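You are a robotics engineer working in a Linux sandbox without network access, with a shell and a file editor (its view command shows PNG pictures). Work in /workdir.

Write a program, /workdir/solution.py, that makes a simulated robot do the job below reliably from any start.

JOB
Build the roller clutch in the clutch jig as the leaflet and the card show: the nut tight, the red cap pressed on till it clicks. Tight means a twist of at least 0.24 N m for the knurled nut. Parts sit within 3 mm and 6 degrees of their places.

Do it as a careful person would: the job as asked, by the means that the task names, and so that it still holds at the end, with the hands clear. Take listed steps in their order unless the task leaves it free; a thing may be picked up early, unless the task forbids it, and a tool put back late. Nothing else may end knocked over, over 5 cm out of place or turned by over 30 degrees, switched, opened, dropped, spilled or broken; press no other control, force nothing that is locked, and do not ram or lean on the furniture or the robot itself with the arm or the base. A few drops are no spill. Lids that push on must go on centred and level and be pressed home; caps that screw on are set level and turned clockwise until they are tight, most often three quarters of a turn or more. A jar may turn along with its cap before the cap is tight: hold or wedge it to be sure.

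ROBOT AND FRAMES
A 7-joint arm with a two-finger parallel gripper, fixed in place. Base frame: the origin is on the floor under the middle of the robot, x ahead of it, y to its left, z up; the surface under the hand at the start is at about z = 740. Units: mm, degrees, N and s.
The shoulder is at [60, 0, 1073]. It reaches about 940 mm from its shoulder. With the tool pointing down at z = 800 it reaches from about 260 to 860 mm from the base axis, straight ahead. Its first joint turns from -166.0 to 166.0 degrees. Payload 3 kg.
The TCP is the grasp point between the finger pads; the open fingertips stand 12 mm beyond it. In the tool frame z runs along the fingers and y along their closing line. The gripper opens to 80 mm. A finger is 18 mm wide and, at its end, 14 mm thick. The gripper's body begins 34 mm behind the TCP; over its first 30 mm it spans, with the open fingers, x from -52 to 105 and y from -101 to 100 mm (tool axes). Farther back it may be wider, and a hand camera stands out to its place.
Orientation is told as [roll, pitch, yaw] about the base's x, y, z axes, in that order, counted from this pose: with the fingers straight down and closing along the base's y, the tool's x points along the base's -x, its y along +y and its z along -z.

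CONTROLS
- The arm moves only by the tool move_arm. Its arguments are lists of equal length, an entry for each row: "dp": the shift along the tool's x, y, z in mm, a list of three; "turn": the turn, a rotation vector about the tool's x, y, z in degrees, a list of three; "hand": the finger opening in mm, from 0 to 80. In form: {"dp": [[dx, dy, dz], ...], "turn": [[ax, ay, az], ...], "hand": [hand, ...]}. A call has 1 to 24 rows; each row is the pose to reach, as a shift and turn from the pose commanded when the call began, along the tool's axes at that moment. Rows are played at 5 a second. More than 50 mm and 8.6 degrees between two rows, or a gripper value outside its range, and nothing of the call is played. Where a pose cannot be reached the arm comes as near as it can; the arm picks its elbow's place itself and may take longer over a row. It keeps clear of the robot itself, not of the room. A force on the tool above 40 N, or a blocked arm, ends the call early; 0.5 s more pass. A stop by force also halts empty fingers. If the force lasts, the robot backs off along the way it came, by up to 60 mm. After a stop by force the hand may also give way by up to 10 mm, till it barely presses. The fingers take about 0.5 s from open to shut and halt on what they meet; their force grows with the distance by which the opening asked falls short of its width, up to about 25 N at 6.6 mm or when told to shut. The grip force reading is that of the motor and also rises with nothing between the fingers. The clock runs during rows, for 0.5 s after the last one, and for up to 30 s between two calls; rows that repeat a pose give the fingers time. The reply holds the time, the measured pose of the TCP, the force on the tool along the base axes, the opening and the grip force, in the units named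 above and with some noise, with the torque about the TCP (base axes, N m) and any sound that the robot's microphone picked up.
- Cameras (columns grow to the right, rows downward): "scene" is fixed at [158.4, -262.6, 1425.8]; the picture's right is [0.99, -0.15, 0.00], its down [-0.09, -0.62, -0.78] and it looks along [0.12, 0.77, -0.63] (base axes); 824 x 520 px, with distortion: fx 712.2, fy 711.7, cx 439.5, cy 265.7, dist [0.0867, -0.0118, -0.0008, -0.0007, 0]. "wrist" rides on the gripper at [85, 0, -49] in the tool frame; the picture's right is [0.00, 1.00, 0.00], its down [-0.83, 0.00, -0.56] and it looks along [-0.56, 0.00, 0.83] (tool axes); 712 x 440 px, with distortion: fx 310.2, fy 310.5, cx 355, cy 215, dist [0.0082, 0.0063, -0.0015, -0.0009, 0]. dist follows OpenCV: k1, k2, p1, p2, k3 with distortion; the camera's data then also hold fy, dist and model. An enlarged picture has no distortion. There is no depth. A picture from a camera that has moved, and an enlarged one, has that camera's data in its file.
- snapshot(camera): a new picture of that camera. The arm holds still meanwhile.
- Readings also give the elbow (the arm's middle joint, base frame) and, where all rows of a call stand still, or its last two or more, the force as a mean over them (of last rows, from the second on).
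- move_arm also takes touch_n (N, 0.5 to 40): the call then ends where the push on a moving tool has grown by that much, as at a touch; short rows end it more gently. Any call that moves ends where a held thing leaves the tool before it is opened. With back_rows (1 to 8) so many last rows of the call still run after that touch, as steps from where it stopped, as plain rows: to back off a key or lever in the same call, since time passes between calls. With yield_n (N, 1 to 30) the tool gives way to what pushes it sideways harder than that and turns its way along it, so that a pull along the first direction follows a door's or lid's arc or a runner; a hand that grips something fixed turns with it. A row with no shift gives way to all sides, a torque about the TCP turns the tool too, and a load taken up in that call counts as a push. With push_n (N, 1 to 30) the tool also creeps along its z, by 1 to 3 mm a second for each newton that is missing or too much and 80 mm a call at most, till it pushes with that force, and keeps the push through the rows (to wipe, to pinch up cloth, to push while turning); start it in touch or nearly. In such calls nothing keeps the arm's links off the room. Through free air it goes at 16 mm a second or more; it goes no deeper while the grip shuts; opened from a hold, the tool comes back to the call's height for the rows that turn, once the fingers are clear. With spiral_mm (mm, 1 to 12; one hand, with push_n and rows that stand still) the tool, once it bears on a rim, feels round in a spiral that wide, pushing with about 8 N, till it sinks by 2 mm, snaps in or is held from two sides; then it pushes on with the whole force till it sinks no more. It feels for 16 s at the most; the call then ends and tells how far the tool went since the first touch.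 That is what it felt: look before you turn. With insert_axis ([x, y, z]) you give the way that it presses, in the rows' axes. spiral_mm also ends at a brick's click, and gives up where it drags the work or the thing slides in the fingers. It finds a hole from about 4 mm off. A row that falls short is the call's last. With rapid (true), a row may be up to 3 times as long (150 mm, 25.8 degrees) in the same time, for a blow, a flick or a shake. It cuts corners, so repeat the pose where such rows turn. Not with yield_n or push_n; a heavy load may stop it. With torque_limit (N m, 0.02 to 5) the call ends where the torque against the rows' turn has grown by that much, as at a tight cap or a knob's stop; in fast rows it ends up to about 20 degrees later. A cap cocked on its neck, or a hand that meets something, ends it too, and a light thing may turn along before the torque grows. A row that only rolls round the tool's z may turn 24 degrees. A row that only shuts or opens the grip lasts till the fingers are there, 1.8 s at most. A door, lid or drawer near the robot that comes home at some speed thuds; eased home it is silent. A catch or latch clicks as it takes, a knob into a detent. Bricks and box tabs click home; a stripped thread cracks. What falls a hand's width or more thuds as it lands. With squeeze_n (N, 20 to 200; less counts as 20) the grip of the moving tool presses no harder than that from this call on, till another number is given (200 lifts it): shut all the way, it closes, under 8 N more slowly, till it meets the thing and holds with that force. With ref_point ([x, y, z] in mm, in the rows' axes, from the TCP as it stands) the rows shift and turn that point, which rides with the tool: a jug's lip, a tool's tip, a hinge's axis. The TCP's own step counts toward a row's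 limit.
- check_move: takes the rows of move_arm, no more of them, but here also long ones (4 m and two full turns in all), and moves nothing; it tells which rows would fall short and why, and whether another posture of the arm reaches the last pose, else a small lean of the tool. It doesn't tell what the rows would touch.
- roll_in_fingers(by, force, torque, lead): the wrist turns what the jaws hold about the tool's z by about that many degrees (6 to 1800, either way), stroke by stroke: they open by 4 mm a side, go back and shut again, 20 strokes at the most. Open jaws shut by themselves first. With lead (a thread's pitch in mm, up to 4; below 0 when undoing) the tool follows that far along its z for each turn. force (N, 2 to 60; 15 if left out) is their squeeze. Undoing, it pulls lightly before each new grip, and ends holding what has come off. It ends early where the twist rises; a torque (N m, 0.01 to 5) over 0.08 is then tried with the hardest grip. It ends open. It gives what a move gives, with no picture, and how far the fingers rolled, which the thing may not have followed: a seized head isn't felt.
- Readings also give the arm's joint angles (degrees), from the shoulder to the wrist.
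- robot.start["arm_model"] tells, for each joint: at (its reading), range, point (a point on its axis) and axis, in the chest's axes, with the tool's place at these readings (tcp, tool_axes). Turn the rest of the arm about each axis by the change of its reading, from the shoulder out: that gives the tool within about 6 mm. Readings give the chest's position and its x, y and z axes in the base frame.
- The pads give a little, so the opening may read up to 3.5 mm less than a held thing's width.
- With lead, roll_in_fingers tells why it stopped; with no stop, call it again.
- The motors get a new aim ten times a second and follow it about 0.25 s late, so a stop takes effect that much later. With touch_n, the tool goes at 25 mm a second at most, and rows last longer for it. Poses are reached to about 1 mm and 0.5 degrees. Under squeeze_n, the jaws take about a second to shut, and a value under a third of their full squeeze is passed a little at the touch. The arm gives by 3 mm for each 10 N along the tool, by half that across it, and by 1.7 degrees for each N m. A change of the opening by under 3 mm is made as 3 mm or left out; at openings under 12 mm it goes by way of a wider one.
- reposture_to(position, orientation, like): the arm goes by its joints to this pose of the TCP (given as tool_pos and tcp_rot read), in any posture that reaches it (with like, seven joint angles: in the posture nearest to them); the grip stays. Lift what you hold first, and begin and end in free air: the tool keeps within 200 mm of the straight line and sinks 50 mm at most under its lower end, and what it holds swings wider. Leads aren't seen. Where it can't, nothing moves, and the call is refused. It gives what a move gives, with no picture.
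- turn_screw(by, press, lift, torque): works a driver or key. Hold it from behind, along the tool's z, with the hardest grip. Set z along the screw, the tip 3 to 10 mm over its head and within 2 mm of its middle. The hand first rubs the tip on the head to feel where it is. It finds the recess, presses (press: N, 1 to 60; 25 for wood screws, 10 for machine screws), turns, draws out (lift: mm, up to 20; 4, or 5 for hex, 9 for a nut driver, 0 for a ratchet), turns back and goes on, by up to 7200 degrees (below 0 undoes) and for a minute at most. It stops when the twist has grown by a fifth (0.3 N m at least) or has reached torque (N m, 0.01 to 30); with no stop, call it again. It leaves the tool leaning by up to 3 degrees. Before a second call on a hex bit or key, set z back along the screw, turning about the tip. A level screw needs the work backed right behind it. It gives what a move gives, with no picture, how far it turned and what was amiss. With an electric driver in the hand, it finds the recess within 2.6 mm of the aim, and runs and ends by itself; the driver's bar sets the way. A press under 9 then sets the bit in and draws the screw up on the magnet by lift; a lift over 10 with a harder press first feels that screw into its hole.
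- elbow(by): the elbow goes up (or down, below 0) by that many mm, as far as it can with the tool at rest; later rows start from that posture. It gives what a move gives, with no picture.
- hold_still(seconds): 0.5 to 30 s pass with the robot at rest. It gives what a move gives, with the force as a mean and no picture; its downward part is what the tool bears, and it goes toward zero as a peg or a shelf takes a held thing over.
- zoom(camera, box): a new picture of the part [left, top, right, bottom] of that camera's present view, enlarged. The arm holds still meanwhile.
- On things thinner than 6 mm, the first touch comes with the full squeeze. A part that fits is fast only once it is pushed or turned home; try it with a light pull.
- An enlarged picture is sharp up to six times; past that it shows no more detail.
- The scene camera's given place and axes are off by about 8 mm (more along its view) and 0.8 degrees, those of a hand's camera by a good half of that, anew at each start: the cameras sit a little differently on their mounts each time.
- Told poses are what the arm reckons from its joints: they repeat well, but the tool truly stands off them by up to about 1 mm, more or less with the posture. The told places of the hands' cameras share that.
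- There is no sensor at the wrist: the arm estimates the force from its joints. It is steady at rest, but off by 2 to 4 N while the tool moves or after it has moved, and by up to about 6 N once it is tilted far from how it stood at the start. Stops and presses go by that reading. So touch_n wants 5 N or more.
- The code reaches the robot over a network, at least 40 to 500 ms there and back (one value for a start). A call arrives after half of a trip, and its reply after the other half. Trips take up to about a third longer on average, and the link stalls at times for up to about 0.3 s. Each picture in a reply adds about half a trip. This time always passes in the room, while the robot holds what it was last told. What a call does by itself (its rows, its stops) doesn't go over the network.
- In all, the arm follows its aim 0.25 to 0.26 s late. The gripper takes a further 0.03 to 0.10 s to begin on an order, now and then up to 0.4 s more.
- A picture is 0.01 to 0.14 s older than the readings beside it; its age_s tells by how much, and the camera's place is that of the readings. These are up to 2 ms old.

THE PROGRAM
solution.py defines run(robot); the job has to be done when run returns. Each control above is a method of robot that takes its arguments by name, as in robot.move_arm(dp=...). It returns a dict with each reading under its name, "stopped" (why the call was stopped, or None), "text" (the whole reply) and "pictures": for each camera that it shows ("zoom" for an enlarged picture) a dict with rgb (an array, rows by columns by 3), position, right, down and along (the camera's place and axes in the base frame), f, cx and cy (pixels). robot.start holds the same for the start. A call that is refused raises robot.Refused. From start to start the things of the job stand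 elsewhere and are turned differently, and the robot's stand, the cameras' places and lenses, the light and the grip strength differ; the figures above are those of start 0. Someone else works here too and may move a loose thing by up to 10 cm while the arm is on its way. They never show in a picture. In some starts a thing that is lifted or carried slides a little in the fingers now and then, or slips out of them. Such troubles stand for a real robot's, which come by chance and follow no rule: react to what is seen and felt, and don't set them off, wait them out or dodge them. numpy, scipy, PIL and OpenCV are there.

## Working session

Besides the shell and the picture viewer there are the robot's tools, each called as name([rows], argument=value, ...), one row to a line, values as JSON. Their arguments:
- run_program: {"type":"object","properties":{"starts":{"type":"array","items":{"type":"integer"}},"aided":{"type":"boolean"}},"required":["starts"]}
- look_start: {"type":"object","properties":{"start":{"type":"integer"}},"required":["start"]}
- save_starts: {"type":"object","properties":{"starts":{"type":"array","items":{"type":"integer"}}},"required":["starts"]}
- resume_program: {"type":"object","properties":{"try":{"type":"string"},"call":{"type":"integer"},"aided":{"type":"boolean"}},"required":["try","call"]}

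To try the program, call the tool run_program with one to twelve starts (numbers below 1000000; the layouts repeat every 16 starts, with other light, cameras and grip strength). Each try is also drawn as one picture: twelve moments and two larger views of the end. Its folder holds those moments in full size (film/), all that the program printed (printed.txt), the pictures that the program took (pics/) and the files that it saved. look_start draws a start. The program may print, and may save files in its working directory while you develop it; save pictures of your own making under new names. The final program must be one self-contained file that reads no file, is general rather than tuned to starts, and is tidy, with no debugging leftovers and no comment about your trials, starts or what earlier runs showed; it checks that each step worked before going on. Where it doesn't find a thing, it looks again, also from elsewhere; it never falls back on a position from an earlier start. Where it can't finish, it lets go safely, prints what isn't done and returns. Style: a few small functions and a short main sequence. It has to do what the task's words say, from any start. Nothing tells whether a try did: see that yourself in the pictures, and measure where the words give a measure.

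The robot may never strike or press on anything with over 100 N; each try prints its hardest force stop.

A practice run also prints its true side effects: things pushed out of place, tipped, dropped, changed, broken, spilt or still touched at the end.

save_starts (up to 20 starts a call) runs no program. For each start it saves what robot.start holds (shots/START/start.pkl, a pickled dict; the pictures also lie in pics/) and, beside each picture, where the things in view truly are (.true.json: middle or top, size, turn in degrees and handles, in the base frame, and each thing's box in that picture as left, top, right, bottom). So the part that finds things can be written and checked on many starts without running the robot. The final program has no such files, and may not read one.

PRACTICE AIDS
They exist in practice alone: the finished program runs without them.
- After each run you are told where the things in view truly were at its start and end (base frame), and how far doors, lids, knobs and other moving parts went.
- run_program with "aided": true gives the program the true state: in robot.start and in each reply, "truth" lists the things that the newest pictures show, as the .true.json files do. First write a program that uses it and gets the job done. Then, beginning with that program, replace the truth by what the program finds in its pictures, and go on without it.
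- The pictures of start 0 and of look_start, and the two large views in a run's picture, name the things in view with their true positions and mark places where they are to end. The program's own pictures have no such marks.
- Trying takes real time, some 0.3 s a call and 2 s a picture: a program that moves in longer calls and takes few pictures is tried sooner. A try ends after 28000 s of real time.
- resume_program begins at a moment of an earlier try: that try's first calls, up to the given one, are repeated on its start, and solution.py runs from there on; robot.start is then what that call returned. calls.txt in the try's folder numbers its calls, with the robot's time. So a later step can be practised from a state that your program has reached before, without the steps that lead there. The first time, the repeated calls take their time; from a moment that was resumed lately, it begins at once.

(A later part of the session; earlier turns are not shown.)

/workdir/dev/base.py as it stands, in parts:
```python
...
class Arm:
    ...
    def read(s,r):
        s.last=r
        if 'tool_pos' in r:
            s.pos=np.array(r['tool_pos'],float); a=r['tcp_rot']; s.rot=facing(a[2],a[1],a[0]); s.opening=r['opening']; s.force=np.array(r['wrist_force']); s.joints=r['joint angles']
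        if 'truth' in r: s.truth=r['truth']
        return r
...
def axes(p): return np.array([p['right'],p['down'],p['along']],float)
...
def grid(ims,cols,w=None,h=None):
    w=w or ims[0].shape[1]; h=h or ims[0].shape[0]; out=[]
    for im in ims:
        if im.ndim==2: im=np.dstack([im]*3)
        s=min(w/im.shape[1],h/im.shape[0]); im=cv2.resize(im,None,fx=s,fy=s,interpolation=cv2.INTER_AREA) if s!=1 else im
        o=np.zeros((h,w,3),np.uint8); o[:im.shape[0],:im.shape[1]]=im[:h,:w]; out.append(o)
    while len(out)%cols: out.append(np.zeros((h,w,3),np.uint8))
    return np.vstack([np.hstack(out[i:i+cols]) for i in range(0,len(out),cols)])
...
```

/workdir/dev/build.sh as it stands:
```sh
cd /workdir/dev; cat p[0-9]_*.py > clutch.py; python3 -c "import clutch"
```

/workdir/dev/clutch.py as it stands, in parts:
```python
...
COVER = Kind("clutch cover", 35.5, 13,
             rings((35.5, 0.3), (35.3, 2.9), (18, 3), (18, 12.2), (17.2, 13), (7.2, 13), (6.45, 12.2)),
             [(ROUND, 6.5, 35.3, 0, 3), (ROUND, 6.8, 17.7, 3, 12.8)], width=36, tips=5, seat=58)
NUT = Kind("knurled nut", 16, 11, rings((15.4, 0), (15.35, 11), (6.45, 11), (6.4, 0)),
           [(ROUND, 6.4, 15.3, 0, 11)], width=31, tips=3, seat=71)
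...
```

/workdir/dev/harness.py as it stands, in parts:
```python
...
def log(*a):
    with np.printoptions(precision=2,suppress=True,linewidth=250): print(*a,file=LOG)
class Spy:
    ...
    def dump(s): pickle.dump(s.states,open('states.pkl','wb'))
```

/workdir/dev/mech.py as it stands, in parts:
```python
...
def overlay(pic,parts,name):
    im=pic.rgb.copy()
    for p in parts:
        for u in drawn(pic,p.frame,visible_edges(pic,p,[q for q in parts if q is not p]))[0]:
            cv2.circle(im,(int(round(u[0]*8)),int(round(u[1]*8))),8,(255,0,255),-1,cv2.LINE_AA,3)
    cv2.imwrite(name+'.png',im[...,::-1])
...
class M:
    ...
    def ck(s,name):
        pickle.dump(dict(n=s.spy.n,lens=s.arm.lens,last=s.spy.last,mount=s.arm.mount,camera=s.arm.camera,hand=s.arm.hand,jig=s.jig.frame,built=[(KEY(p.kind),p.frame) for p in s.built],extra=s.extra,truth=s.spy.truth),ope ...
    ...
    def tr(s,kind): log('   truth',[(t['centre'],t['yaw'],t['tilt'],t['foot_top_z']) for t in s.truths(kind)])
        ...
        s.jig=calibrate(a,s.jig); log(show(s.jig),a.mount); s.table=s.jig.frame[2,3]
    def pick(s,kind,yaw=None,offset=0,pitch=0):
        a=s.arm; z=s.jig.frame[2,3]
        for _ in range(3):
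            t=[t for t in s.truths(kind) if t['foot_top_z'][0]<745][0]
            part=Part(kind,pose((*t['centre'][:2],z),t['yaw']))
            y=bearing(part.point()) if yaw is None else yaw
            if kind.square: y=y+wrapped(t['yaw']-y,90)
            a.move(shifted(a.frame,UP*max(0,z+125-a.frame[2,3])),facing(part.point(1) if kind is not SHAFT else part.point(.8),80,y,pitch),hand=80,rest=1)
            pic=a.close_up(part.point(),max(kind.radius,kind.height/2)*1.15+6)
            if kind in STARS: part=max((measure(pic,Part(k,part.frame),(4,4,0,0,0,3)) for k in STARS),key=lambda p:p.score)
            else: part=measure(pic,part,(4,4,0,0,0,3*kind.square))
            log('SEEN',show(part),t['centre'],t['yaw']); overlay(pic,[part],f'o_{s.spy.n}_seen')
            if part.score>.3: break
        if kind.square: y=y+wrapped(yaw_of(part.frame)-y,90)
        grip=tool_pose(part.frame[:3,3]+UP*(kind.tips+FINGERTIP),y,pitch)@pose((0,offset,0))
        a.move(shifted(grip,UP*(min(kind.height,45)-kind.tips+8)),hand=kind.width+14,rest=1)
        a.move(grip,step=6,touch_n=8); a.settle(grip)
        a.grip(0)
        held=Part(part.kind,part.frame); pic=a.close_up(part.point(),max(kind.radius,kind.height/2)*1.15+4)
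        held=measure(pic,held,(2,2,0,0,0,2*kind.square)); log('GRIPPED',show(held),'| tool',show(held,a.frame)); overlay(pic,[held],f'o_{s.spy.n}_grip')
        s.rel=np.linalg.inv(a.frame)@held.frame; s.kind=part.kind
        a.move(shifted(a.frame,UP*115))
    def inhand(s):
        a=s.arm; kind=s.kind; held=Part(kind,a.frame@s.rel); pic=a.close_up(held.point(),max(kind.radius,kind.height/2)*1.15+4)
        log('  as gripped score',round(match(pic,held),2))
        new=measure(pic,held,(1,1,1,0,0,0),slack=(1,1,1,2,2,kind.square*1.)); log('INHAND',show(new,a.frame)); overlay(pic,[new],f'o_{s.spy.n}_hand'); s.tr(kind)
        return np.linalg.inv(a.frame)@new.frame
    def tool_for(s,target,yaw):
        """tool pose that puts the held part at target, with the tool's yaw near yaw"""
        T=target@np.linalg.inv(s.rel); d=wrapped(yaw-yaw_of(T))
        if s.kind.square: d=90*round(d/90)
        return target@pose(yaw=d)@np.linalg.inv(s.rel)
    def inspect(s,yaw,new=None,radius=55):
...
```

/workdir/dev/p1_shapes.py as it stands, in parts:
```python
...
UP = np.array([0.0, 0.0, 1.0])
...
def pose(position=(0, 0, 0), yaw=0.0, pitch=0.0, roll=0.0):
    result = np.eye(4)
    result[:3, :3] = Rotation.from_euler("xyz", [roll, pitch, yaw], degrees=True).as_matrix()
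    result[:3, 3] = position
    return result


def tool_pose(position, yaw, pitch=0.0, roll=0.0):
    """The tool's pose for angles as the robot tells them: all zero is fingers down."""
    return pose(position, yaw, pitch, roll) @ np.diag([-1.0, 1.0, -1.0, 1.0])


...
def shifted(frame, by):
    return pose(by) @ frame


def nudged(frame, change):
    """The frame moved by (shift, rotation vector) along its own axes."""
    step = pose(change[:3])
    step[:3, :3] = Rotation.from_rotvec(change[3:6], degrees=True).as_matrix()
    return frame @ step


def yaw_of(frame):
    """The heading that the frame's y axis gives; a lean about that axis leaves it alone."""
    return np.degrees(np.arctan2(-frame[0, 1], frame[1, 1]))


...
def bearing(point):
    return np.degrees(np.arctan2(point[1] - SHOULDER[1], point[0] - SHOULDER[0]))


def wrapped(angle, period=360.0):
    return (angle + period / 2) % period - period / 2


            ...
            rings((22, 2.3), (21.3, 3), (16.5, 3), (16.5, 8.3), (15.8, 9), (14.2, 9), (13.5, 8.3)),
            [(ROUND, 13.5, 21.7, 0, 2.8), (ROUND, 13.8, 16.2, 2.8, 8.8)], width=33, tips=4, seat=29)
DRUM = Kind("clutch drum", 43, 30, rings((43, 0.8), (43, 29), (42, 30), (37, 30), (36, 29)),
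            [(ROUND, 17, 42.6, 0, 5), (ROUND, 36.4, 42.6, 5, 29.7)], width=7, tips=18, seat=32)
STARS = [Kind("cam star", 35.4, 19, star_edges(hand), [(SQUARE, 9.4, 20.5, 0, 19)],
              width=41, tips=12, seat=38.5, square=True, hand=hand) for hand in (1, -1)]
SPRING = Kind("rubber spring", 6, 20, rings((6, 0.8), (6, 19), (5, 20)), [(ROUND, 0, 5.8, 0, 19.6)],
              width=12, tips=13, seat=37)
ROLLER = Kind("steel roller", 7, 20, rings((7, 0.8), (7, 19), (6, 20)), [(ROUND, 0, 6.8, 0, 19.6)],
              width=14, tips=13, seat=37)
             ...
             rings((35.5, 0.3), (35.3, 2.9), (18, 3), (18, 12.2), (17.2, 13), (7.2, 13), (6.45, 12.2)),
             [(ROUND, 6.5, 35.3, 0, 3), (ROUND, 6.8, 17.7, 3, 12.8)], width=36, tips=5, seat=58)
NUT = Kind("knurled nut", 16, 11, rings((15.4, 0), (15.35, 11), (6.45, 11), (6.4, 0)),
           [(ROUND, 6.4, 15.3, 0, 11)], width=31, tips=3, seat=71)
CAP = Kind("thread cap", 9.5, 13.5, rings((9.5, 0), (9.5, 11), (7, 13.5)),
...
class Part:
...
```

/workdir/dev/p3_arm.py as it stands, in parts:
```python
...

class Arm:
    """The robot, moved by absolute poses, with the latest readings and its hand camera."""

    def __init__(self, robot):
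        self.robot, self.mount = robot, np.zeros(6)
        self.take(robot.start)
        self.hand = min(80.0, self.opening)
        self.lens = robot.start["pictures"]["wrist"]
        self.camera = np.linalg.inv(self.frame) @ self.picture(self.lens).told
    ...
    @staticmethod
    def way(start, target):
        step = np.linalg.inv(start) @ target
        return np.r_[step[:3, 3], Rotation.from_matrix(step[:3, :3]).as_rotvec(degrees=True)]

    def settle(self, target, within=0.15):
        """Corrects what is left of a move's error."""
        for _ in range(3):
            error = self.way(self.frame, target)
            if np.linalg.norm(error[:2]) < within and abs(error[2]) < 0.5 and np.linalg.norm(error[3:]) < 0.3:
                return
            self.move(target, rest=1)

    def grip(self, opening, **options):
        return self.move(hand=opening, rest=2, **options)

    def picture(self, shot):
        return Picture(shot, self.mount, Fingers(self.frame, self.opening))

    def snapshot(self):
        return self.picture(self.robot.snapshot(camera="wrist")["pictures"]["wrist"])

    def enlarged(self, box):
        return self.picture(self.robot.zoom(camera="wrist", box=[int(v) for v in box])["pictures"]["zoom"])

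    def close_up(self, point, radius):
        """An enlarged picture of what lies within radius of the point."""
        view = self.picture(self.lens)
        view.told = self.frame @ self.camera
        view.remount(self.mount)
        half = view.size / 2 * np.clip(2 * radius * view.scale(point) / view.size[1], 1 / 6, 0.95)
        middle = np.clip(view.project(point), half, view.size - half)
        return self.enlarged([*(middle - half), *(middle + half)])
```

```bash
cd /workdir
python3 - <<'EOF'
import re
s=open('dev/p3_arm.py').read()
a=s.index('class Arm:'); b=s.index('    def picture(self, shot)')
new='''def way(start, target):
    """The shift and the rotation vector that lead from one pose to another, along the first's axes."""
    step = np.linalg.inv(start) @ target
    return np.r_[step[:3, 3], Rotation.from_matrix(step[:3, :3]).as_rotvec(degrees=True)]


class Arm:
    """The robot, moved by absolute poses, with the latest readings and its hand camera.

    frame is the measured pose of the tool. aim is the commanded one, from which rows count; the
    tool lands within a millimetre of it, so each landing in free air refines what is known of it.
    """

    def __init__(self, robot):
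        self.robot, self.mount = robot, np.zeros(6)
        self.take(robot.start)
        self.aim, self.landings, self.hand = self.frame, 1, min(80.0, self.opening)
        self.lens = robot.start["pictures"]["wrist"]
        self.camera = np.linalg.inv(self.frame) @ self.picture(self.lens).told

    def take(self, reply):
        self.reply = reply
        self.frame = tool_pose(reply["tool_pos"], *reply["tcp_rot"][::-1])
        self.opening, self.force = reply["opening"], np.array(reply["wrist_force"])
        return reply["stopped"]

    def call(self, control, **arguments):
        """A control that picks its own way."""
        stopped = self.take(getattr(self.robot, control)(**arguments))
        self.aim, self.landings = self.frame, 0
        return stopped

    def move(self, *targets, hand=None, step=45.0, rest=0, **options):
        """Goes through the poses in rows of at most step mm. Returns why it stopped, or None."""
        self.hand = self.hand if hand is None else float(np.clip(hand, 0, 80))
        path = [self.aim]
        for target in targets:
            start, change = path[-1], way(path[-1], target)
            count = int(max(np.linalg.norm(change[:3]) / step, np.linalg.norm(change[3:]) / 8)) + 1
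            path += [nudged(start, change * (k + 1) / count) for k in range(count)]
        path += [path[-1]] * rest
        for first in range(0, len(path) - 1, 20):
            stopped = self.play(path[first:first + 21], options)
            if stopped:
                return stopped
        return None

    def play(self, path, options):
        rows = np.array([way(path[0], frame) for frame in path[1:]])
        stopped = self.take(self.robot.move_arm(dp=rows[:, :3].tolist(), turn=rows[:, 3:].tolist(),
                                                hand=[self.hand] * len(rows), **options))
        self.aim = path[-1]
        if stopped:
            line = [nudged(a, way(a, b) * k) for a, b in zip(path, path[1:]) for k in np.linspace(0, 1, 12)]
            self.aim = min(line, key=lambda frame: np.linalg.norm(way(frame, self.frame)))
        error = way(self.aim, self.frame)
        if np.linalg.norm(error[:3]) > 1.5 or np.linalg.norm(error[3:]) > 1:
            self.aim, self.landings = self.frame, 1
        elif not options and np.linalg.norm(rows[-1]) > 3:
            self.landings = min(self.landings + 1, 12)
            self.aim = nudged(self.aim, error / self.landings)
        return stopped

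    def grip(self, opening, **options):
        return self.move(hand=opening, rest=2, **options)

'''
open('dev/p3_arm.py','w').write(s[:a]+new+s[b:])
s=open('dev/p1_shapes.py').read()
s=s.replace('seat=29)','seat=30)').replace('seat=32)','seat=33)').replace('seat=38.5','seat=39').replace('seat=37)','seat=38)').replace('seat=58)','seat=59)').replace('seat=71)','seat=72)')
open('dev/p1_shapes.py','w').write(s)
s=open('dev/mech.py').read()
s=s.replace('; a.settle(grip)','').replace("a.grip(0)","a.grip(shut)").replace("offset=0,pitch=0):","offset=0,pitch=0,shut=0):").replace("shifted(a.frame,","shifted(a.aim,")
open('dev/mech.py','w').write(s)
EOF
sh dev/build.sh
cat > solution.py <<'EOF'
import sys; sys.path.insert(0,'/workdir/dev')
from mech import *
def run(robot):
    m=M(robot,'/workdir/runs/009_start7/ck_star.pkl'); a=m.arm
    J=m.jig.frame; ahead=bearing(J[:3,3])
    for p in m.built: p.frame[2,3]=J[2,3]+p.kind.seat
    m.inspect(ahead)
    star=m.built[3]
    for kind,xy in ((SPRING,(27.1,9.2)),(ROLLER,(28.15,-4.0))):
        for k in range(2):
            m.pick(kind,shut=0 if k else kind.width-2)
            t=star.frame@pose(yaw=90*k)@pose((xy[0],xy[1]*star.kind.hand,kind.seat-star.kind.seat))
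            yaw=ahead+45+wrapped(yaw_of(t)-ahead-45,180)
            T=m.tool_for(t,yaw)
            a.move(shifted(T,UP*(m.arm.aim[2,3]-T[2,3])),shifted(T,UP*35),rest=1); m.inhand()
            pic=a.close_up(J[:3,3]+UP*55,55); overlay(pic,m.built,f'o_{m.spy.n}_over')
            st=a.move(shifted(T,UP*12.7),step=2.5,touch_n=6); log('PUT',st,a.frame[:3,3]-T[:3,3])
            a.grip(kind.width+6); a.move(shifted(a.aim,UP*40))
            m.inspect(yaw,Part(kind,t))
    m.ck('two')
    m.spy.dump()
EOF
```

```text
(no output)
```

resume_program(try="009_start7", call=104, aided=true)

```text
start 7: the program ran to its end; ended at 228 s after 67 calls; force stops 0; side effects: none; picture: runs/011_start7/film.png
truly, at the start (base frame, mm): clutch shaft middle [389.0, 314.0, 780.0], turned -45.0 degrees; bronze bush middle [409.0, 153.0, 744.0], turned 8.0 degrees; clutch drum middle [640.0, 298.0, 755.0], turned -79.0 degrees; cam star middle [511.0, 392.0, 750.0], turned 0.0 degrees; rubber spring middle [604.0, -149.0, 750.0], turned -53.0 degrees; steel roller middle [545.0, -114.0, 750.0], turned 93.0 degrees; rubber spring middle [545.0, 293.0, 750.0], turned -148.0 degrees; steel roller middle [672.0, -161.0, 750.0], turned -38.0 degrees; rubber spring middle [671.0, 10.0, 750.0], turned -137.0 degrees; steel roller middle [473.0, 163.0, 750.0], turned -177.0 degrees; rubber spring middle [635.0, -83.0, 750.0], turned -153.0 degrees; steel roller middle [616.0, 32.0, 750.0], turned 93.0 degrees; clutch cover middle [467.0, -57.0, 746.0], turned 22.0 degrees; knurled nut middle [677.0, 121.0, 745.0], turned -176.0 degrees; thread cap middle [631.0, 119.0, 747.0], turned -1.0 degrees; grey plug middle [369.0, 588.0, 747.0], turned -90.0 degrees
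truly, at the end (base frame, mm): clutch shaft middle [552.0, 125.0, 790.0], turned -90.0 degrees; clutch drum middle [553.0, 125.0, 788.0], turned -107.0 degrees; cam star middle [553.0, 125.0, 789.0], turned 0.0 degrees; rubber spring middle [580.0, 135.0, 788.0], turned -36.0 degrees; steel roller middle [581.0, 121.0, 788.0], turned 107.0 degrees; rubber spring middle [544.0, 152.0, 788.0], turned -88.0 degrees; steel roller middle [558.0, 154.0, 788.0], turned 68.0 degrees; rubber spring middle [671.0, 10.0, 750.0], turned -137.0 degrees; steel roller middle [473.0, 163.0, 750.0], turned -177.0 degrees; rubber spring middle [635.0, -83.0, 750.0], turned -153.0 degrees; steel roller middle [616.0, 32.0, 750.0], turned 93.0 degrees; clutch cover middle [467.0, -57.0, 746.0], turned 22.0 degrees; knurled nut middle [677.0, 121.0, 745.0], turned -176.0 degrees; thread cap middle [631.0, 119.0, 747.0], turned -1.0 degrees; clutch leaflet middle [852.0, 82.0, 873.0], turned -88.0 degrees; clutch card middle [864.0, 433.0, 829.0], turned -89.0 degrees
ck two 171;
```

```bash
cd /workdir; cut -c1-250 runs/011_start7/log.txt | grep -v "zoom {" | head -60; ls runs/011_start7; cat > dev/g.py <<'EOF'
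import sys,cv2,glob,re
sys.path.insert(0,'/workdir/dev')
from base import grid
out,cols,w=sys.argv[1],int(sys.argv[2]),int(sys.argv[3]); fs=sys.argv[4:]
ims=[]
for f in fs:
    im=cv2.imread(f); im=cv2.resize(im,(w,int(w*im.shape[0]/im.shape[1])),interpolation=cv2.INTER_AREA)
    cv2.putText(im,f.split('/')[-1][:-4],(3,14),0,.5,(0,255,255),1,cv2.LINE_AA); ims.append(im)
cv2.imwrite(f'/workdir/pics/{out}.png',grid(ims,cols))
EOF
python3 dev/g.py a 3 520 $(ls runs/011_start7/o_*.png | sort -t_ -k3 -n | sed -n '2,6p;17,21p')
```

```text
  #105 t140.0 move_a {'n': 1, 'd': [0.0, 0.0, 0.0], 'h': 80.0} -> [552.4, 125.7, 879.7] [-0.2, 0.0, 0.4] F [-0.1, 1.1, -0.2] Tz -0.19 op 80.1 0.0 j3 -86.3  {'mean force': [-0.01, 1.04, -0.07]}
  #106 t141.3 move_a {'n': 3, 'd': [0.5, -0.3, -0.7], 'h': 80.0} -> [552.0, 125.8, 880.6] [0.4, 0.1, 14.0] F [0.9, 1.2, 1.3] Tz -0.05 op 80.1 0.0 j3 -86.1  
BUILT clutch shaft [ 0.63  0.52 10.  ] ypr [ 0.74 -0.    0.  ] s0.70
BUILT bronze bush [ 0.86  0.6  30.  ] ypr [ 0.64 -0.    0.  ] s0.00
BUILT clutch drum [ 1.21  0.3  33.  ] ypr [ 0.64 -0.    0.  ] s0.71
BUILT cam star [ 1.24  0.2  39.  ] ypr [ 0.38 -0.    0.  ] s0.56
  #108 t144.6 move_a {'n': 9, 'd': [16.7, -279.1, 39.2], 'h': 80.0} -> [603.7, -149.2, 839.6] [0.1, 0.3, -15.5] F [-0.2, 1.4, 1.8] Tz -0.25 op 80.1 0.1 j3 -80.3  
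SEEN rubber spring [ 604.03 -148.59  740.31] ypr [-53.  -0.   0.] s0.85 [604.0, -149.0, 750.0] -53.0
  #110 t146.3 move_a {'n': 3, 'd': [-0.1, 0.5, 59.8], 'h': 26.0} -> [603.2, -148.7, 780.6] [0.2, -0.2, -15.4] F [0.7, 0.1, 0.4] Tz -0.05 op 25.7 0.0 j3 -74.0  
  #111 t147.6 move_a {'n': 3, 'd': [-0.2, 0.1, 15.1], 'h': 26.0, 'touch_n': 8} -> [603.9, -148.4, 765.2] [0.2, -0.2, -15.4] F [0.1, -0.7, 2.0] Tz -0.03 op 25.7 0.1 j3 -72.3  
  #112 t148.9 move_a {'n': 2, 'd': [0.0, 0.0, 0.0], 'h': 10.0} -> [603.9, -148.5, 765.6] [0.2, -0.2, -15.4] F [0.0, 0.0, 2.3] Tz -0.07 op 11.4 3.6 j3 -72.3  {'mean force': [-0.09, -0.07, 2.17]}
GRIPPED rubber spring [ 604.24 -148.49  740.31] ypr [-53.  -0.   0.] s0.74 | tool rubber spring [-2.400e-01  1.000e-02  2.529e+01] ypr [-1.4240e+02 -4.0000e-02  1.7972e+02] s0.74
  #114 t150.6 move_a {'n': 3, 'd': [0.0, 0.0, -115.0], 'h': 10.0} -> [603.8, -148.3, 880.4] [0.2, -0.3, -15.4] F [0.5, -0.1, -0.3] Tz -0.1 op 11.4 4.1 j3 -84.6  
  #115 t153.1 move_a {'n': 9, 'd': [98.2, 267.0, 41.8], 'h': 10.0} -> [579.3, 135.7, 838.2] [0.2, -0.1, 0.4] F [-0.1, 0.7, 1.6] Tz -0.03 op 11.4 4.2 j3 -80.6  
  as gripped score 0.42
INHAND rubber spring [-0.87 -0.32 25.52] ypr [-142.41    0.62  178.86] s0.78
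   truth [([580.0, 135.0, 823.0], -37.0, 1, [812.0, 833.0]), ([545.0, 293.0, 750.0], -148.0, 0, [740.0, 760.0]), ([671.0, 10.0, 750.0], -137.0, 0, [740.0, 760.0]), ([635.0, -83.0, 750.0], -153.0, 0, [740.0, 760.0])]
  #118 t156.5 move_a {'n': 9, 'd': [-0.0, -0.2, 22.2], 'h': 10.0, 'touch_n': 6} -> [579.8, 135.1, 815.9] [0.2, -0.1, 0.4] F [-0.4, -0.4, 2.7] Tz 0.03 op 11.4 4.0 j3 -77.8  
PUT None [-0.1   0.18 12.3 ]
  #119 t157.6 move_a {'n': 2, 'd': [0.0, 0.0, 0.0], 'h': 18.0} -> [579.8, 135.1, 816.0] [0.2, -0.1, 0.4] F [-0.7, -0.5, 2.5] Tz 0.02 op 18.5 0.1 j3 -77.8  {'mean force': [-0.57, -0.44, 2.64]}
  #120 t158.5 move_a {'n': 1, 'd': [-0.1, 0.1, -40.0], 'h': 18.0} -> [579.5, 134.6, 857.1] [0.2, -0.2, 0.4] F [-0.2, 0.2, -0.2] Tz -0.09 op 18.5 0.1 j3 -82.8  
  #121 t159.4 move_a {'n': 1, 'd': [0.0, 0.0, 0.0], 'h': 18.0} -> [579.6, 134.8, 856.7] [0.2, -0.1, 0.4] F [-0.4, 0.4, -0.3] Tz -0.08 op 18.5 0.1 j3 -82.7  {'mean force': [-0.38, 0.64, -0.39]}
  #122 t161.0 move_a {'n': 2, 'd': [27.9, -9.2, -24.0], 'h': 80.0} -> [552.1, 124.6, 880.1] [0.2, 0.0, 0.5] F [0.1, 0.4, -0.5] Tz -0.28 op 80.1 0.1 j3 -86.3  
BUILT clutch shaft [ 0.54  0.57 10.  ] ypr [ 0.02 -0.   -0.  ] s0.68
BUILT bronze bush [ 0.86  0.6  30.  ] ypr [ 0.64 -0.    0.  ] s0.00
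BUILT clutch drum [ 1.16  0.39 33.  ] ypr [ 0.64 -0.    0.  ] s0.70
BUILT cam star [ 1.15  0.31 39.  ] ypr [ 0.32 -0.    0.  ] s0.57
BUILT rubber spring [27.98 10.12 38.  ] ypr [ 0.38 -0.    0.  ] s0.67
   truth [([580.0, 135.0, 788.0], -36.0, 0, [778.0, 798.0]), ([545.0, 293.0, 750.0], -148.0, 0, [740.0, 760.0]), ([671.0, 10.0, 750.0], -137.0, 0, [740.0, 760.0]), ([635.0, -83.0, 750.0], -153.0, 0, [740.0, 760.0])]
  #124 t163.8 move_a {'n': 6, 'd': [5.8, 167.7, 40.0], 'h': 80.0} -> [544.6, 292.9, 840.0] [0.1, 0.0, 31.3] F [0.9, 0.6, 1.0] Tz -0.08 op 80.1 0.0 j3 -79.4  
SEEN rubber spring [544.56 293.49 740.31] ypr [-148.    0.    0.] s0.80 [545.0, 293.0, 750.0] -148.0
  #126 t165.5 move_a {'n': 3, 'd': [0.1, 0.6, 60.0], 'h': 26.0} -> [544.7, 293.5, 780.0] [0.2, -0.1, 31.2] F [-0.5, -0.2, 3.4] Tz -0.09 op 25.5 0.1 j3 -73.1  
  #127 t166.8 move_a {'n': 3, 'd': [0.0, 0.0, 15.0], 'h': 26.0, 'touch_n': 8} -> [544.3, 293.4, 765.2] [0.2, -0.1, 31.2] F [-0.3, 0.4, 1.9] Tz 0.03 op 25.5 0.1 j3 -71.4  
  #128 t168.1 move_a {'n': 2, 'd': [0.0, -0.0, 0.0], 'h': 0.0} -> [544.4, 293.3, 765.4] [0.2, -0.1, 31.2] F [0.0, 0.4, 2.8] Tz -0.05 op 10.4 21.6 j3 -71.5  {'mean force': [-0.13, 0.36, 2.42]}
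GRIPPED rubber spring [544.76 294.06 740.31] ypr [-148.    0.    0.] s0.66 | tool rubber spring [-0.65  0.38 25.09] ypr [-8.000e-01  1.000e-01 -1.798e+02] s0.66
  #130 t169.9 move_a {'n': 3, 'd': [0.0, -0.0, -115.0], 'h': 0.0} -> [544.2, 293.2, 880.4] [0.0, 0.0, 31.3] F [0.4, 0.3, 0.6] Tz -0.09 op 10.4 20.7 j3 -83.7  
  #131 t172.6 move_a {'n': 10, 'd': [73.4, -121.0, 41.9], 'h': 0.0} -> [544.1, 151.6, 838.9] [0.3, -0.1, 90.0] F [0.4, 0.6, 1.2] Tz -0.13 op 10.4 21.0 j3 -78.8  
  as gripped score 0.58
INHAND rubber spring [-1.02  0.08 25.38] ypr [  -0.8     0.22 -179.24] s0.68
   truth [([580.0, 135.0, 788.0], -36.0, 0, [778.0, 798.0]), ([544.0, 151.0, 824.0], -89.0, 1, [813.0, 834.0]), ([671.0, 10.0, 750.0], -137.0, 0, [740.0, 760.0]), ([635.0, -83.0, 750.0], -153.0, 0, [740.0, 760.0])]
  #134 t175.9 move_a {'n': 9, 'd': [0.0, -0.1, 22.3], 'h': 0.0, 'touch_n': 6} -> [544.8, 151.5, 816.3] [0.3, -0.1, 90.5] F [-1.4, 1.5, 1.7] Tz -0.08 op 10.4 21.5 j3 -75.6  
PUT None [ 0.53 -0.48 12.9 ]
  #135 t177.2 move_a {'n': 2, 'd': [0.0, 0.0, 0.0], 'h': 18.0} -> [544.7, 151.5, 816.3] [0.3, -0.1, 90.5] F [-1.6, 1.1, 2.0] Tz -0.07 op 18.5 0.1 j3 -75.6  {'mean force': [-1.56, 1.15, 2.05]}
  #136 t178.1 move_a {'n': 1, 'd': [-0.1, 0.1, -40.0], 'h': 18.0} -> [543.8, 152.3, 856.4] [0.2, -0.2, 90.5] F [0.4, 0.7, -1.1] Tz -0.2 op 18.5 0.1 j3 -81.1  
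  #137 t179.0 move_a {'n': 1, 'd': [0.0, 0.0, 0.0], 'h': 18.0} -> [544.0, 152.2, 856.1] [0.3, -0.1, 90.5] F [0.5, 0.9, -0.6] Tz -0.18 op 18.5 0.0 j3 -81.1  {'mean force': [0.27, 0.8, -0.65]}
  #138 t180.7 move_a {'n': 2, 'd': [26.6, -7.4, -24.3], 'h': 80.0} -> [551.2, 125.7, 880.4] [0.2, 0.0, 90.6] F [-1.2, 0.9, 0.2] Tz -0.07 op 79.6 0.1 j3 -84.1  
BUILT clutch shaft [ 0.37  0.38 10.  ] ypr [-0.53 -0.   -0.  ] s0.70
BUILT bronze bush [ 0.86  0.6  30.  ] ypr [ 0.64 -0.    0.  ] s0.00
BUILT clutch drum [ 0.89  0.18 33.  ] ypr [ 0.64 -0.   -0.  ] s0.71
BUILT cam star [ 0.68  0.28 39.  ] ypr [ 0.32 -0.   -0.  ] s0.53
BUILT rubber spring [27.69  9.86 38.  ] ypr [ 0.38 -0.    0.  ] s0.79
BUILT rubber spring [-7.36 27.02 38.  ] ypr [90.38 -0.   -0.  ] s0.73
   truth [([580.0, 135.0, 788.0], -36.0, 0, [778.0, 798.0]), ([545.0, 152.0, 788.0], -88.0, 0, [778.0, 798.0]), ([671.0, 10.0, 750.0], -137.0, 0, [740.0, 760.0]), ([635.0, -83.0, 750.0], -153.0, 0, [740.0, 760.0])]
  #140 t185.2 move_a {'n': 15, 'd': [239.4, 8.6, 40.0], 'h': 80.0} -> [544.9, -114.0, 840.4] [0.2, 0.0, -13.3] F [-0.4, 0.8, 0.2] Tz 0.0 op 79.6 0.0 j3 -81.5  
SEEN steel roller [ 545.07 -113.22  740.31] ypr [93. -0. -0.] s0.84 [545.0, -114.0, 750.0] 93.0
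  #142 t186.9 move_a {'n': 3, 'd': [0.1, 0.8, 60.0], 'h': 28.0} -> [544.4, -113.0, 780.1] [-0.2, 0.2, -13.2] F [-0.4, 0.8, 0.5] Tz -0.19 op 28.3 0.0 j3 -73.9  
  #143 t188.2 move_a {'n': 3, 'd': [-0.1, -0.0, 15.0], 'h': 28.0, 'touch_n': 8} -> [545.2, -112.8, 765.7] [-0.2, 0.2, -13.2] F [0.2, 0.3, 1.0] Tz -0.18 op 28.3 0.1 j3 -72.0  
  #144 t194.1 move_a {'n': 2, 'd': [0.0, -0.0, 0.0], 'h': 12.0} -> [545.0, -112.9, 765.9] [0.3, 0.0, -13.2] F [-0.1, 0.7, 1.2] Tz -0.28 op 13.5 2.6 j3 -72.0  {'mean force': [-0.13, 0.68, 1.28]}
GRIPPED steel roller [ 545.16 -112.54  740.31] ypr [93.  0. -0.] s0.76 | tool steel roller [-0.07  0.25 25.59] ypr [  73.8    -0.29 -179.92] s0.76
  #146 t195.8 move_a {'n': 3, 'd': [0.0, -0.0, -115.0], 'h': 12.0} -> [544.6, -112.9, 880.5] [-0.1, 0.0, -13.3] F [-0.1, -0.1, -1.0] Tz -0.08 op 13.5 2.6 j3 -86.7  
calls.txt
ck_two.pkl
film
film.png
log.txt
o_107_built.png
o_109_seen.png
o_113_grip.png
o_116_hand.png
o_117_over.png
o_123_built.png
o_125_seen.png
o_129_grip.png
o_132_hand.png
o_133_over.png
o_139_built.png
o_141_seen.png
o_145_grip.png
o_148_hand.png
o_149_over.png
o_155_built.png
o_157_seen.png
o_161_grip.png
o_164_hand.png
o_165_over.png
o_171_built.png
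pics
printed.txt
solution.py
states.pkl
```

View /workdir/pics/a.png

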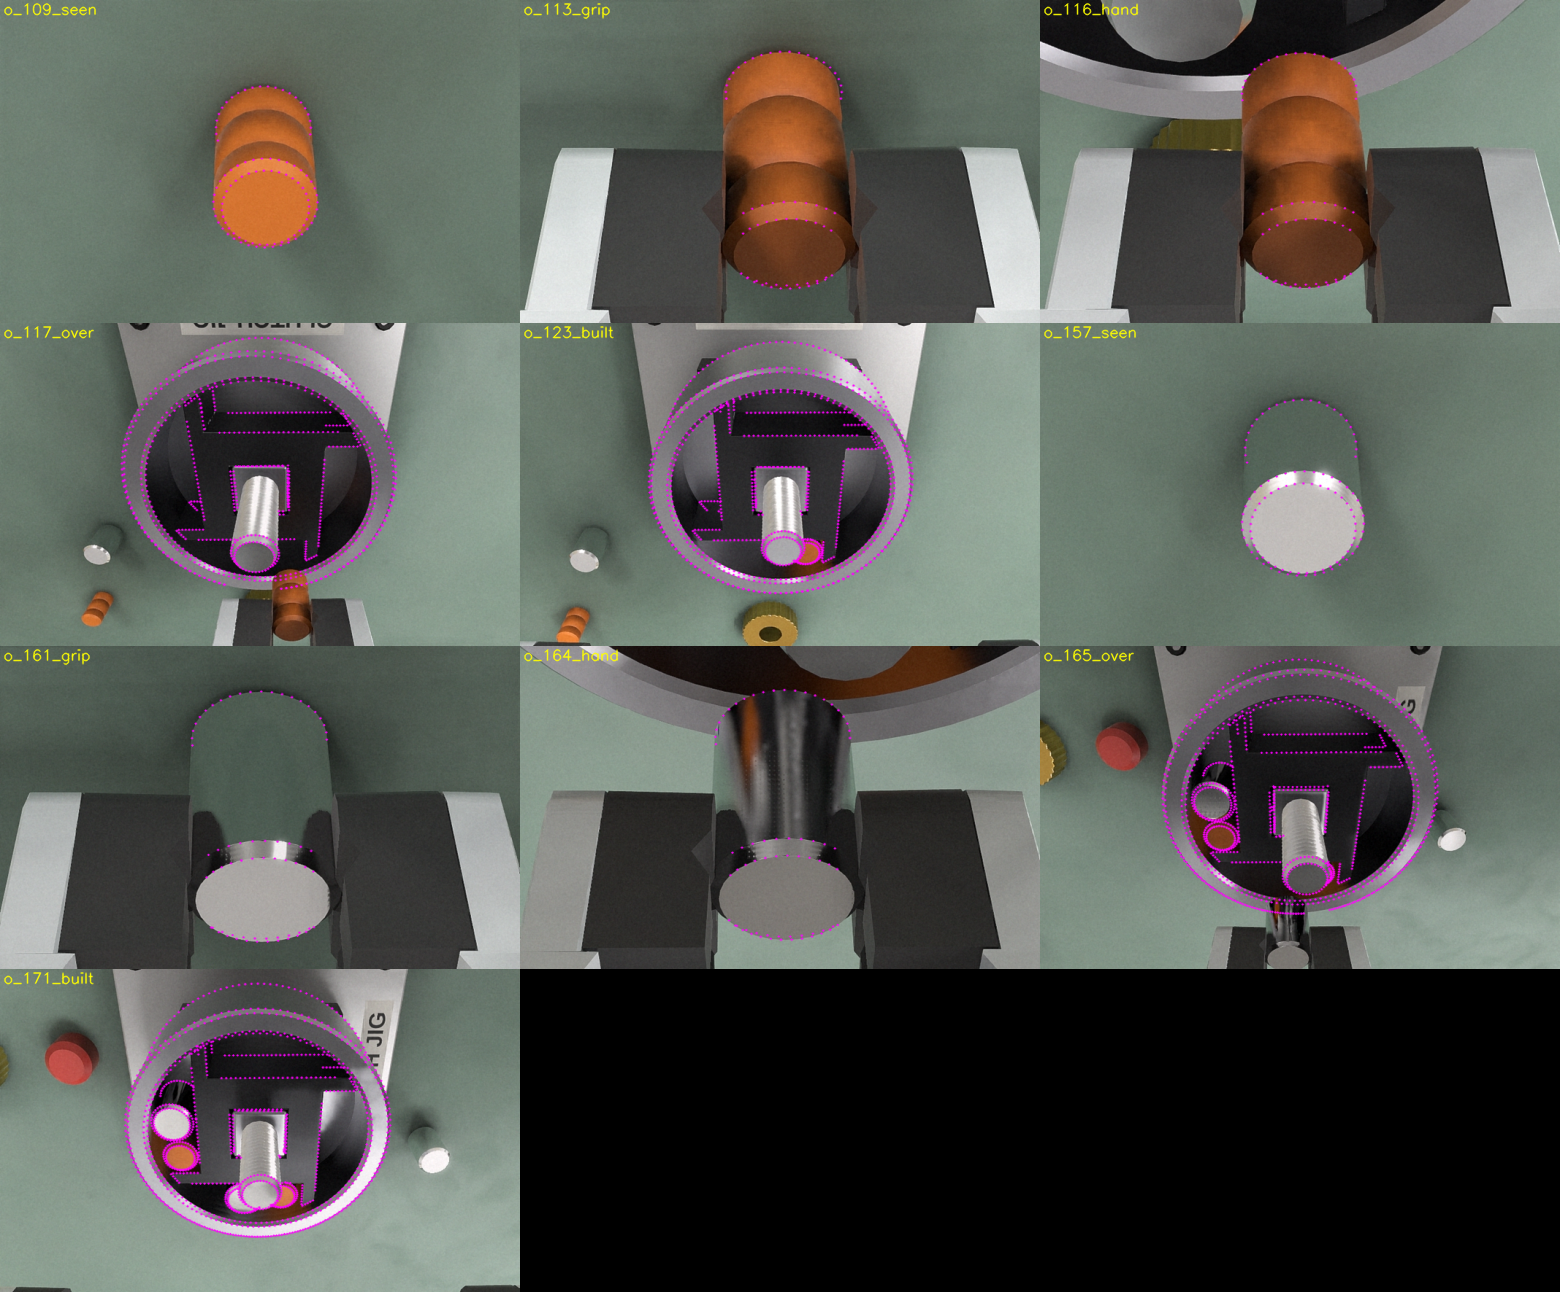

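```bash
cd /workdir; cat > solution.py <<'EOF'
import sys; sys.path.insert(0,'/workdir/dev')
from mech import *
def run(robot):
    m=M(robot,'/workdir/runs/011_start7/ck_two.pkl'); a=m.arm
    J=m.jig.frame; ahead=bearing(J[:3,3])
    m.inspect(ahead)
    star=m.built[3]
    for kind,xy in ((SPRING,(27.1,9.2)),(ROLLER,(28.15,-4.0))):
        for k in range(2,4):
            m.pick(kind)
            t=star.frame@pose(yaw=90*k)@pose((xy[0],xy[1]*star.kind.hand,kind.seat-star.kind.seat))
            yaw=ahead+45+wrapped(yaw_of(t)-ahead-45,180)
            T=m.tool_for(t,yaw)
            a.move(shifted(T,UP*(m.arm.aim[2,3]-T[2,3])),shifted(T,UP*35),rest=1); m.inhand()
            st=a.move(shifted(T,UP*12.7),step=2.5,touch_n=6); log('PUT',st,a.frame[:3,3]-T[:3,3])
            a.grip(kind.width+6); a.move(shifted(a.aim,UP*40))
            m.built.append(Part(kind,t))
    m.inspect(ahead); m.tr(SPRING); m.tr(ROLLER)
    m.ck('eight')
    m.pick(COVER); t=pose((*m.built[2].frame[:2,3],J[2,3]+COVER.seat)); t[:2,3]=(t[:2,3]+m.built[0].frame[:2,3])/2
    T=m.tool_for(t,ahead)
    a.move(shifted(T,UP*(m.arm.aim[2,3]-T[2,3])),shifted(T,UP*40),rest=1); m.inhand()
    st=a.move(shifted(T,UP*-3),step=2.5,touch_n=8); log('PUT',st,a.frame[:3,3]-T[:3,3])
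    a.grip(COVER.width+8); a.move(shifted(a.aim,UP*50)); m.inspect(ahead,Part(COVER,t))
    m.ck('cover')
    m.pick(NUT); t=m.built[0].frame@pose(UP*81)
    T=m.tool_for(t,ahead)
    a.move(shifted(T,UP*(m.arm.aim[2,3]-T[2,3])),shifted(T,UP*10),rest=1); m.inhand()
    st=a.move(shifted(T,UP*-22),step=1.5,touch_n=6); log('PUT',st,a.frame[:3,3]-T[:3,3])
    pic=a.close_up(t[:3,3],30); overlay(pic,[],f'o_{m.spy.n}_nut'); m.tr(NUT)
    m.ck('nuton')
    m.spy.dump()
EOF
```

```text
(no output)
```

resume_program(try="011_start7", call=171, aided=true)

```text
start 7: the program ran to its end; ended at 339 s after 80 calls; force stops 0; side effects: clutch nut is still touched; picture: runs/012_start7/film.png
truly, at the start (base frame, mm): clutch shaft middle [389.0, 314.0, 780.0], turned -45.0 degrees; bronze bush middle [409.0, 153.0, 744.0], turned 8.0 degrees; clutch drum middle [640.0, 298.0, 755.0], turned -79.0 degrees; cam star middle [511.0, 392.0, 750.0], turned 0.0 degrees; rubber spring middle [604.0, -149.0, 750.0], turned -53.0 degrees; steel roller middle [545.0, -114.0, 750.0], turned 93.0 degrees; rubber spring middle [545.0, 293.0, 750.0], turned -148.0 degrees; steel roller middle [672.0, -161.0, 750.0], turned -38.0 degrees; rubber spring middle [671.0, 10.0, 750.0], turned -137.0 degrees; steel roller middle [473.0, 163.0, 750.0], turned -177.0 degrees; rubber spring middle [635.0, -83.0, 750.0], turned -153.0 degrees; steel roller middle [616.0, 32.0, 750.0], turned 93.0 degrees; clutch cover middle [467.0, -57.0, 746.0], turned 22.0 degrees; knurled nut middle [677.0, 121.0, 745.0], turned -176.0 degrees; thread cap middle [631.0, 119.0, 747.0], turned -1.0 degrees; grey plug middle [369.0, 588.0, 747.0], turned -90.0 degrees
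truly, at the end (base frame, mm): clutch shaft middle [552.0, 125.0, 790.0], turned -90.0 degrees; clutch drum middle [553.0, 125.0, 788.0], turned -107.0 degrees; rubber spring middle [571.0, -75.0, 750.0], turned -162.0 degrees; clutch cover middle [553.0, 125.0, 805.0], turned 44.0 degrees; knurled nut middle [552.0, 125.0, 828.0], turned -173.0 degrees; thread cap middle [631.0, 119.0, 747.0], turned -1.0 degrees; clutch leaflet middle [852.0, 82.0, 873.0], turned -88.0 degrees; clutch card middle [864.0, 433.0, 829.0], turned -89.0 degrees
ck eight 225; ck cover 240; ck nuton 251;
```

```bash
cd /workdir; R=$(ls -d runs/012*); grep -E "^PUT|INHAND|CHECK" $R/log.txt | cut -c1-250; sed -n '/CHECKPOINT eight/,$p' $R/log.txt | cut -c1-260 | grep -v "zoom {" | grep -vE "BUILT (rubber|steel|bronze)"; python3 dev/g.py a 3 520 $(ls $R/o_*.png | sort -t_ -k3 -n | tail -9)
```

```text
INHAND rubber spring [-0.14  0.37 25.31] ypr [ -42.1     0.24 -179.64] s0.73
PUT None [ 0.72 -0.12 12.9 ]
INHAND rubber spring [ 1.69  4.19 25.85] ypr [-3.5100e+01  1.7000e-01  1.7989e+02] s0.25
PUT None [ 0.13  0.14 12.9 ]
INHAND steel roller [-0.24  0.19 25.73] ypr [  18.4    -0.23 -179.94] s0.67
PUT None [ 0.57 -0.39 12.2 ]
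INHAND steel roller [-0.45 -0.18 25.38] ypr [ 90.4   -0.98 179.86] s0.68
PUT None [ 0.11 -0.28 12.7 ]
CHECKPOINT eight 225
INHAND clutch cover [-0.37 -0.39 16.86] ypr [1.5020e+02 1.1000e-01 1.7973e+02] s0.54
PUT None [ 0.47  0.31 -0.4 ]
CHECKPOINT cover 240
INHAND knurled nut [ 0.21  0.36 15.67] ypr [ 7.1000e+00  1.4000e-01 -1.7987e+02] s0.67
PUT stopped in row 14: the force on the tool changed by as much as was asked; the commanded pose now lies on the row's line, as far along as the tool got [-0.13 -0.06 -8.8 ]
CHECKPOINT nuton 251
CHECKPOINT eight 225
  #226 t305.1 move_a {'n': 7, 'd': [127.4, -155.8, 47.0], 'h': 80.0} -> [467.3, -56.8, 833.9] [0.2, 0.1, -7.8] F [0.5, 1.0, 1.3] Tz -0.13 op 80.1 0.0 j3 -82.5  
SEEN clutch cover [467.1  -57.01 740.31] ypr [22.  0.  0.] s0.63 [467.0, -57.0, 746.0] 22.0
  #228 t306.8 move_a {'n': 3, 'd': [-0.1, -0.0, 60.0], 'h': 50.0} -> [467.4, -57.3, 773.0] [0.2, 0.2, -7.8] F [-0.3, 0.9, 1.3] Tz -0.06 op 49.9 0.1 j3 -72.6  
  #229 t308.1 move_a {'n': 3, 'd': [0.0, 0.0, 16.0], 'h': 50.0, 'touch_n': 8} -> [467.1, -57.4, 757.4] [0.2, 0.1, -7.8] F [-0.4, 0.9, 3.0] Tz -0.11 op 49.9 0.0 j3 -70.1  
  #230 t310.0 move_a {'n': 2, 'd': [0.0, -0.0, 0.0], 'h': 0.0} -> [467.0, -57.2, 757.5] [0.2, 0.1, -7.8] F [-0.3, 1.0, 3.0] Tz -0.08 op 35.4 21.0 j3 -70.1  {'mean force': [-0.43, 0.96, 2.99]}
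GRIPPED clutch cover [467.36 -56.79 740.31] ypr [22. -0. -0.] s0.53 | tool clutch cover [-0.33  0.39 17.19] ypr [ 1.5020e+02 -1.0000e-02  1.7978e+02] s0.53
  #232 t311.8 move_a {'n': 3, 'd': [0.0, -0.0, -115.0], 'h': 0.0} -> [466.8, -56.9, 872.5] [0.2, 0.1, -7.7] F [-0.1, -0.6, -0.8] Tz -0.1 op 35.4 21.2 j3 -89.0  
  #233 t313.9 move_a {'n': 7, 'd': [-59.3, 192.2, 15.9], 'h': 0.0} -> [552.5, 125.7, 856.4] [0.1, 0.3, 14.3] F [0.2, -0.1, 1.0] Tz -0.08 op 35.4 20.4 j3 -82.6  
  as gripped score 0.29
INHAND clutch cover [-0.37 -0.39 16.86] ypr [1.5020e+02 1.1000e-01 1.7973e+02] s0.54
   truth [([553.0, 125.0, 846.0], 44.0, 0, [839.0, 852.0])]
  #235 t318.7 move_a {'n': 18, 'd': [-0.1, -0.2, 43.0], 'h': 0.0, 'touch_n': 8} -> [552.9, 125.5, 816.1] [0.1, 0.3, 14.3] F [-2.3, 0.8, 7.8] Tz -0.12 op 35.4 20.9 j3 -77.3  
PUT None [ 0.47  0.31 -0.4 ]
  #236 t320.4 move_a {'n': 2, 'd': [0.0, -0.0, 0.0], 'h': 44.0} -> [553.1, 125.4, 816.1] [0.1, 0.3, 14.3] F [-0.5, 0.5, 2.4] Tz -0.12 op 44.5 0.1 j3 -77.3  {'mean force': [-0.55, 0.39, 2.26]}
  #237 t321.5 move_a {'n': 2, 'd': [0.3, 0.1, -50.0], 'h': 44.0} -> [552.7, 125.1, 863.5] [0.1, 0.2, 14.3] F [-1.2, -0.5, 0.1] Tz -0.16 op 44.5 0.0 j3 -83.3  
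  #238 t322.5 move_a {'n': 1, 'd': [-0.0, -0.0, 0.0], 'h': 44.0} -> [552.8, 125.0, 863.2] [0.0, 0.3, 14.3] F [-0.8, -0.7, 0.4] Tz -0.17 op 44.5 0.0 j3 -83.3  {'mean force': [-0.9, -0.74, 0.44]}
  #239 t323.6 move_a {'n': 2, 'd': [0.7, 0.5, -16.8], 'h': 80.0} -> [552.0, 125.6, 880.3] [0.1, 0.3, 14.3] F [0.3, 0.1, -0.9] Tz -0.02 op 80.1 0.0 j3 -85.4  
BUILT clutch shaft [ 0.45  0.44 10.  ] ypr [-1.22 -0.    0.  ] s0.64
BUILT clutch drum [ 0.98  0.28 33.  ] ypr [ 0.64 -0.   -0.  ] s0.75
BUILT cam star [ 0.99  0.89 39.  ] ypr [-0.05 -0.   -0.  ] s0.55
BUILT clutch cover [ 0.76  0.32 59.  ] ypr [-0.01  0.    0.  ] s0.51
   truth [([553.0, 125.0, 805.0], 44.0, 0, [799.0, 812.0])]
CHECKPOINT cover 240
  #241 t326.6 move_a {'n': 5, 'd': [-120.2, -35.3, 48.6], 'h': 80.0} -> [676.7, 120.3, 831.7] [-0.1, -0.2, 11.0] F [-0.2, 0.5, 1.5] Tz -0.2 op 80.1 0.1 j3 -76.7  
SEEN knurled nut [677.51 122.54 740.31] ypr [-176.   -0.   -0.] s0.66 [677.0, 121.0, 745.0] -176.0
  #243 t328.3 move_a {'n': 3, 'd': [-0.9, 1.7, 60.1], 'h': 45.0} -> [677.8, 122.9, 771.6] [-0.1, -0.3, 11.0] F [-0.4, 0.8, 1.9] Tz -0.09 op 45.0 0.1 j3 -71.6  
  #244 t329.7 move_a {'n': 3, 'd': [0.1, -0.1, 16.1], 'h': 45.0, 'touch_n': 8} -> [677.7, 122.6, 755.3] [-0.2, -0.3, 11.0] F [0.9, 0.4, 1.5] Tz -0.15 op 45.0 0.0 j3 -70.0  
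  #245 t331.0 move_a {'n': 2, 'd': [0.0, 0.0, 0.0], 'h': 0.0} -> [677.9, 122.8, 755.6] [0.3, 0.0, 11.1] F [-0.1, 1.2, 0.4] Tz -0.14 op 31.2 20.8 j3 -69.9  {'mean force': [0.14, 0.41, 1.0]}
GRIPPED knurled nut [677.09 123.07 740.31] ypr [-176.   -0.    0.] s0.71 | tool knurled nut [ 0.75  0.34 15.29] ypr [ 7.100e+00 -4.000e-02 -1.797e+02] s0.71
  #247 t332.7 move_a {'n': 3, 'd': [0.0, -0.0, -115.0], 'h': 0.0} -> [677.2, 122.4, 870.5] [0.2, 0.0, 11.0] F [0.2, 0.0, -0.9] Tz -0.24 op 31.2 21.0 j3 -80.0  
  #248 t334.4 move_a {'n': 5, 'd': [121.3, 26.9, 13.8], 'h': 0.0} -> [553.2, 125.9, 856.3] [0.4, -0.1, 14.5] F [0.0, 0.9, 1.1] Tz 0.04 op 31.2 20.6 j3 -82.3  
  as gripped score 0.66
INHAND knurled nut [ 0.21  0.36 15.67] ypr [ 7.1000e+00  1.4000e-01 -1.7987e+02] s0.67
   truth [([552.0, 126.0, 846.0], -173.0, 0, [841.0, 852.0])]
  #250 t338.4 move_a {'n': 20, 'd': [0.0, -0.2, 29.0], 'h': 0.0, 'touch_n': 6} -> [553.1, 125.6, 837.8] [0.4, 0.0, 14.5] F [0.1, 0.2, 1.6] Tz -0.15 op 31.2 20.9 j3 -79.8 stopped in row 14: the force on the tool changed by as much as was asked; the commanded po
PUT stopped in row 14: the force on the tool changed by as much as was asked; the commanded pose now lies on the row's line, as far along as the tool got [-0.13 -0.06 -8.8 ]
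   truth [([552.0, 125.0, 828.0], -173.0, 0, [822.0, 833.0])]
CHECKPOINT nuton 251
```

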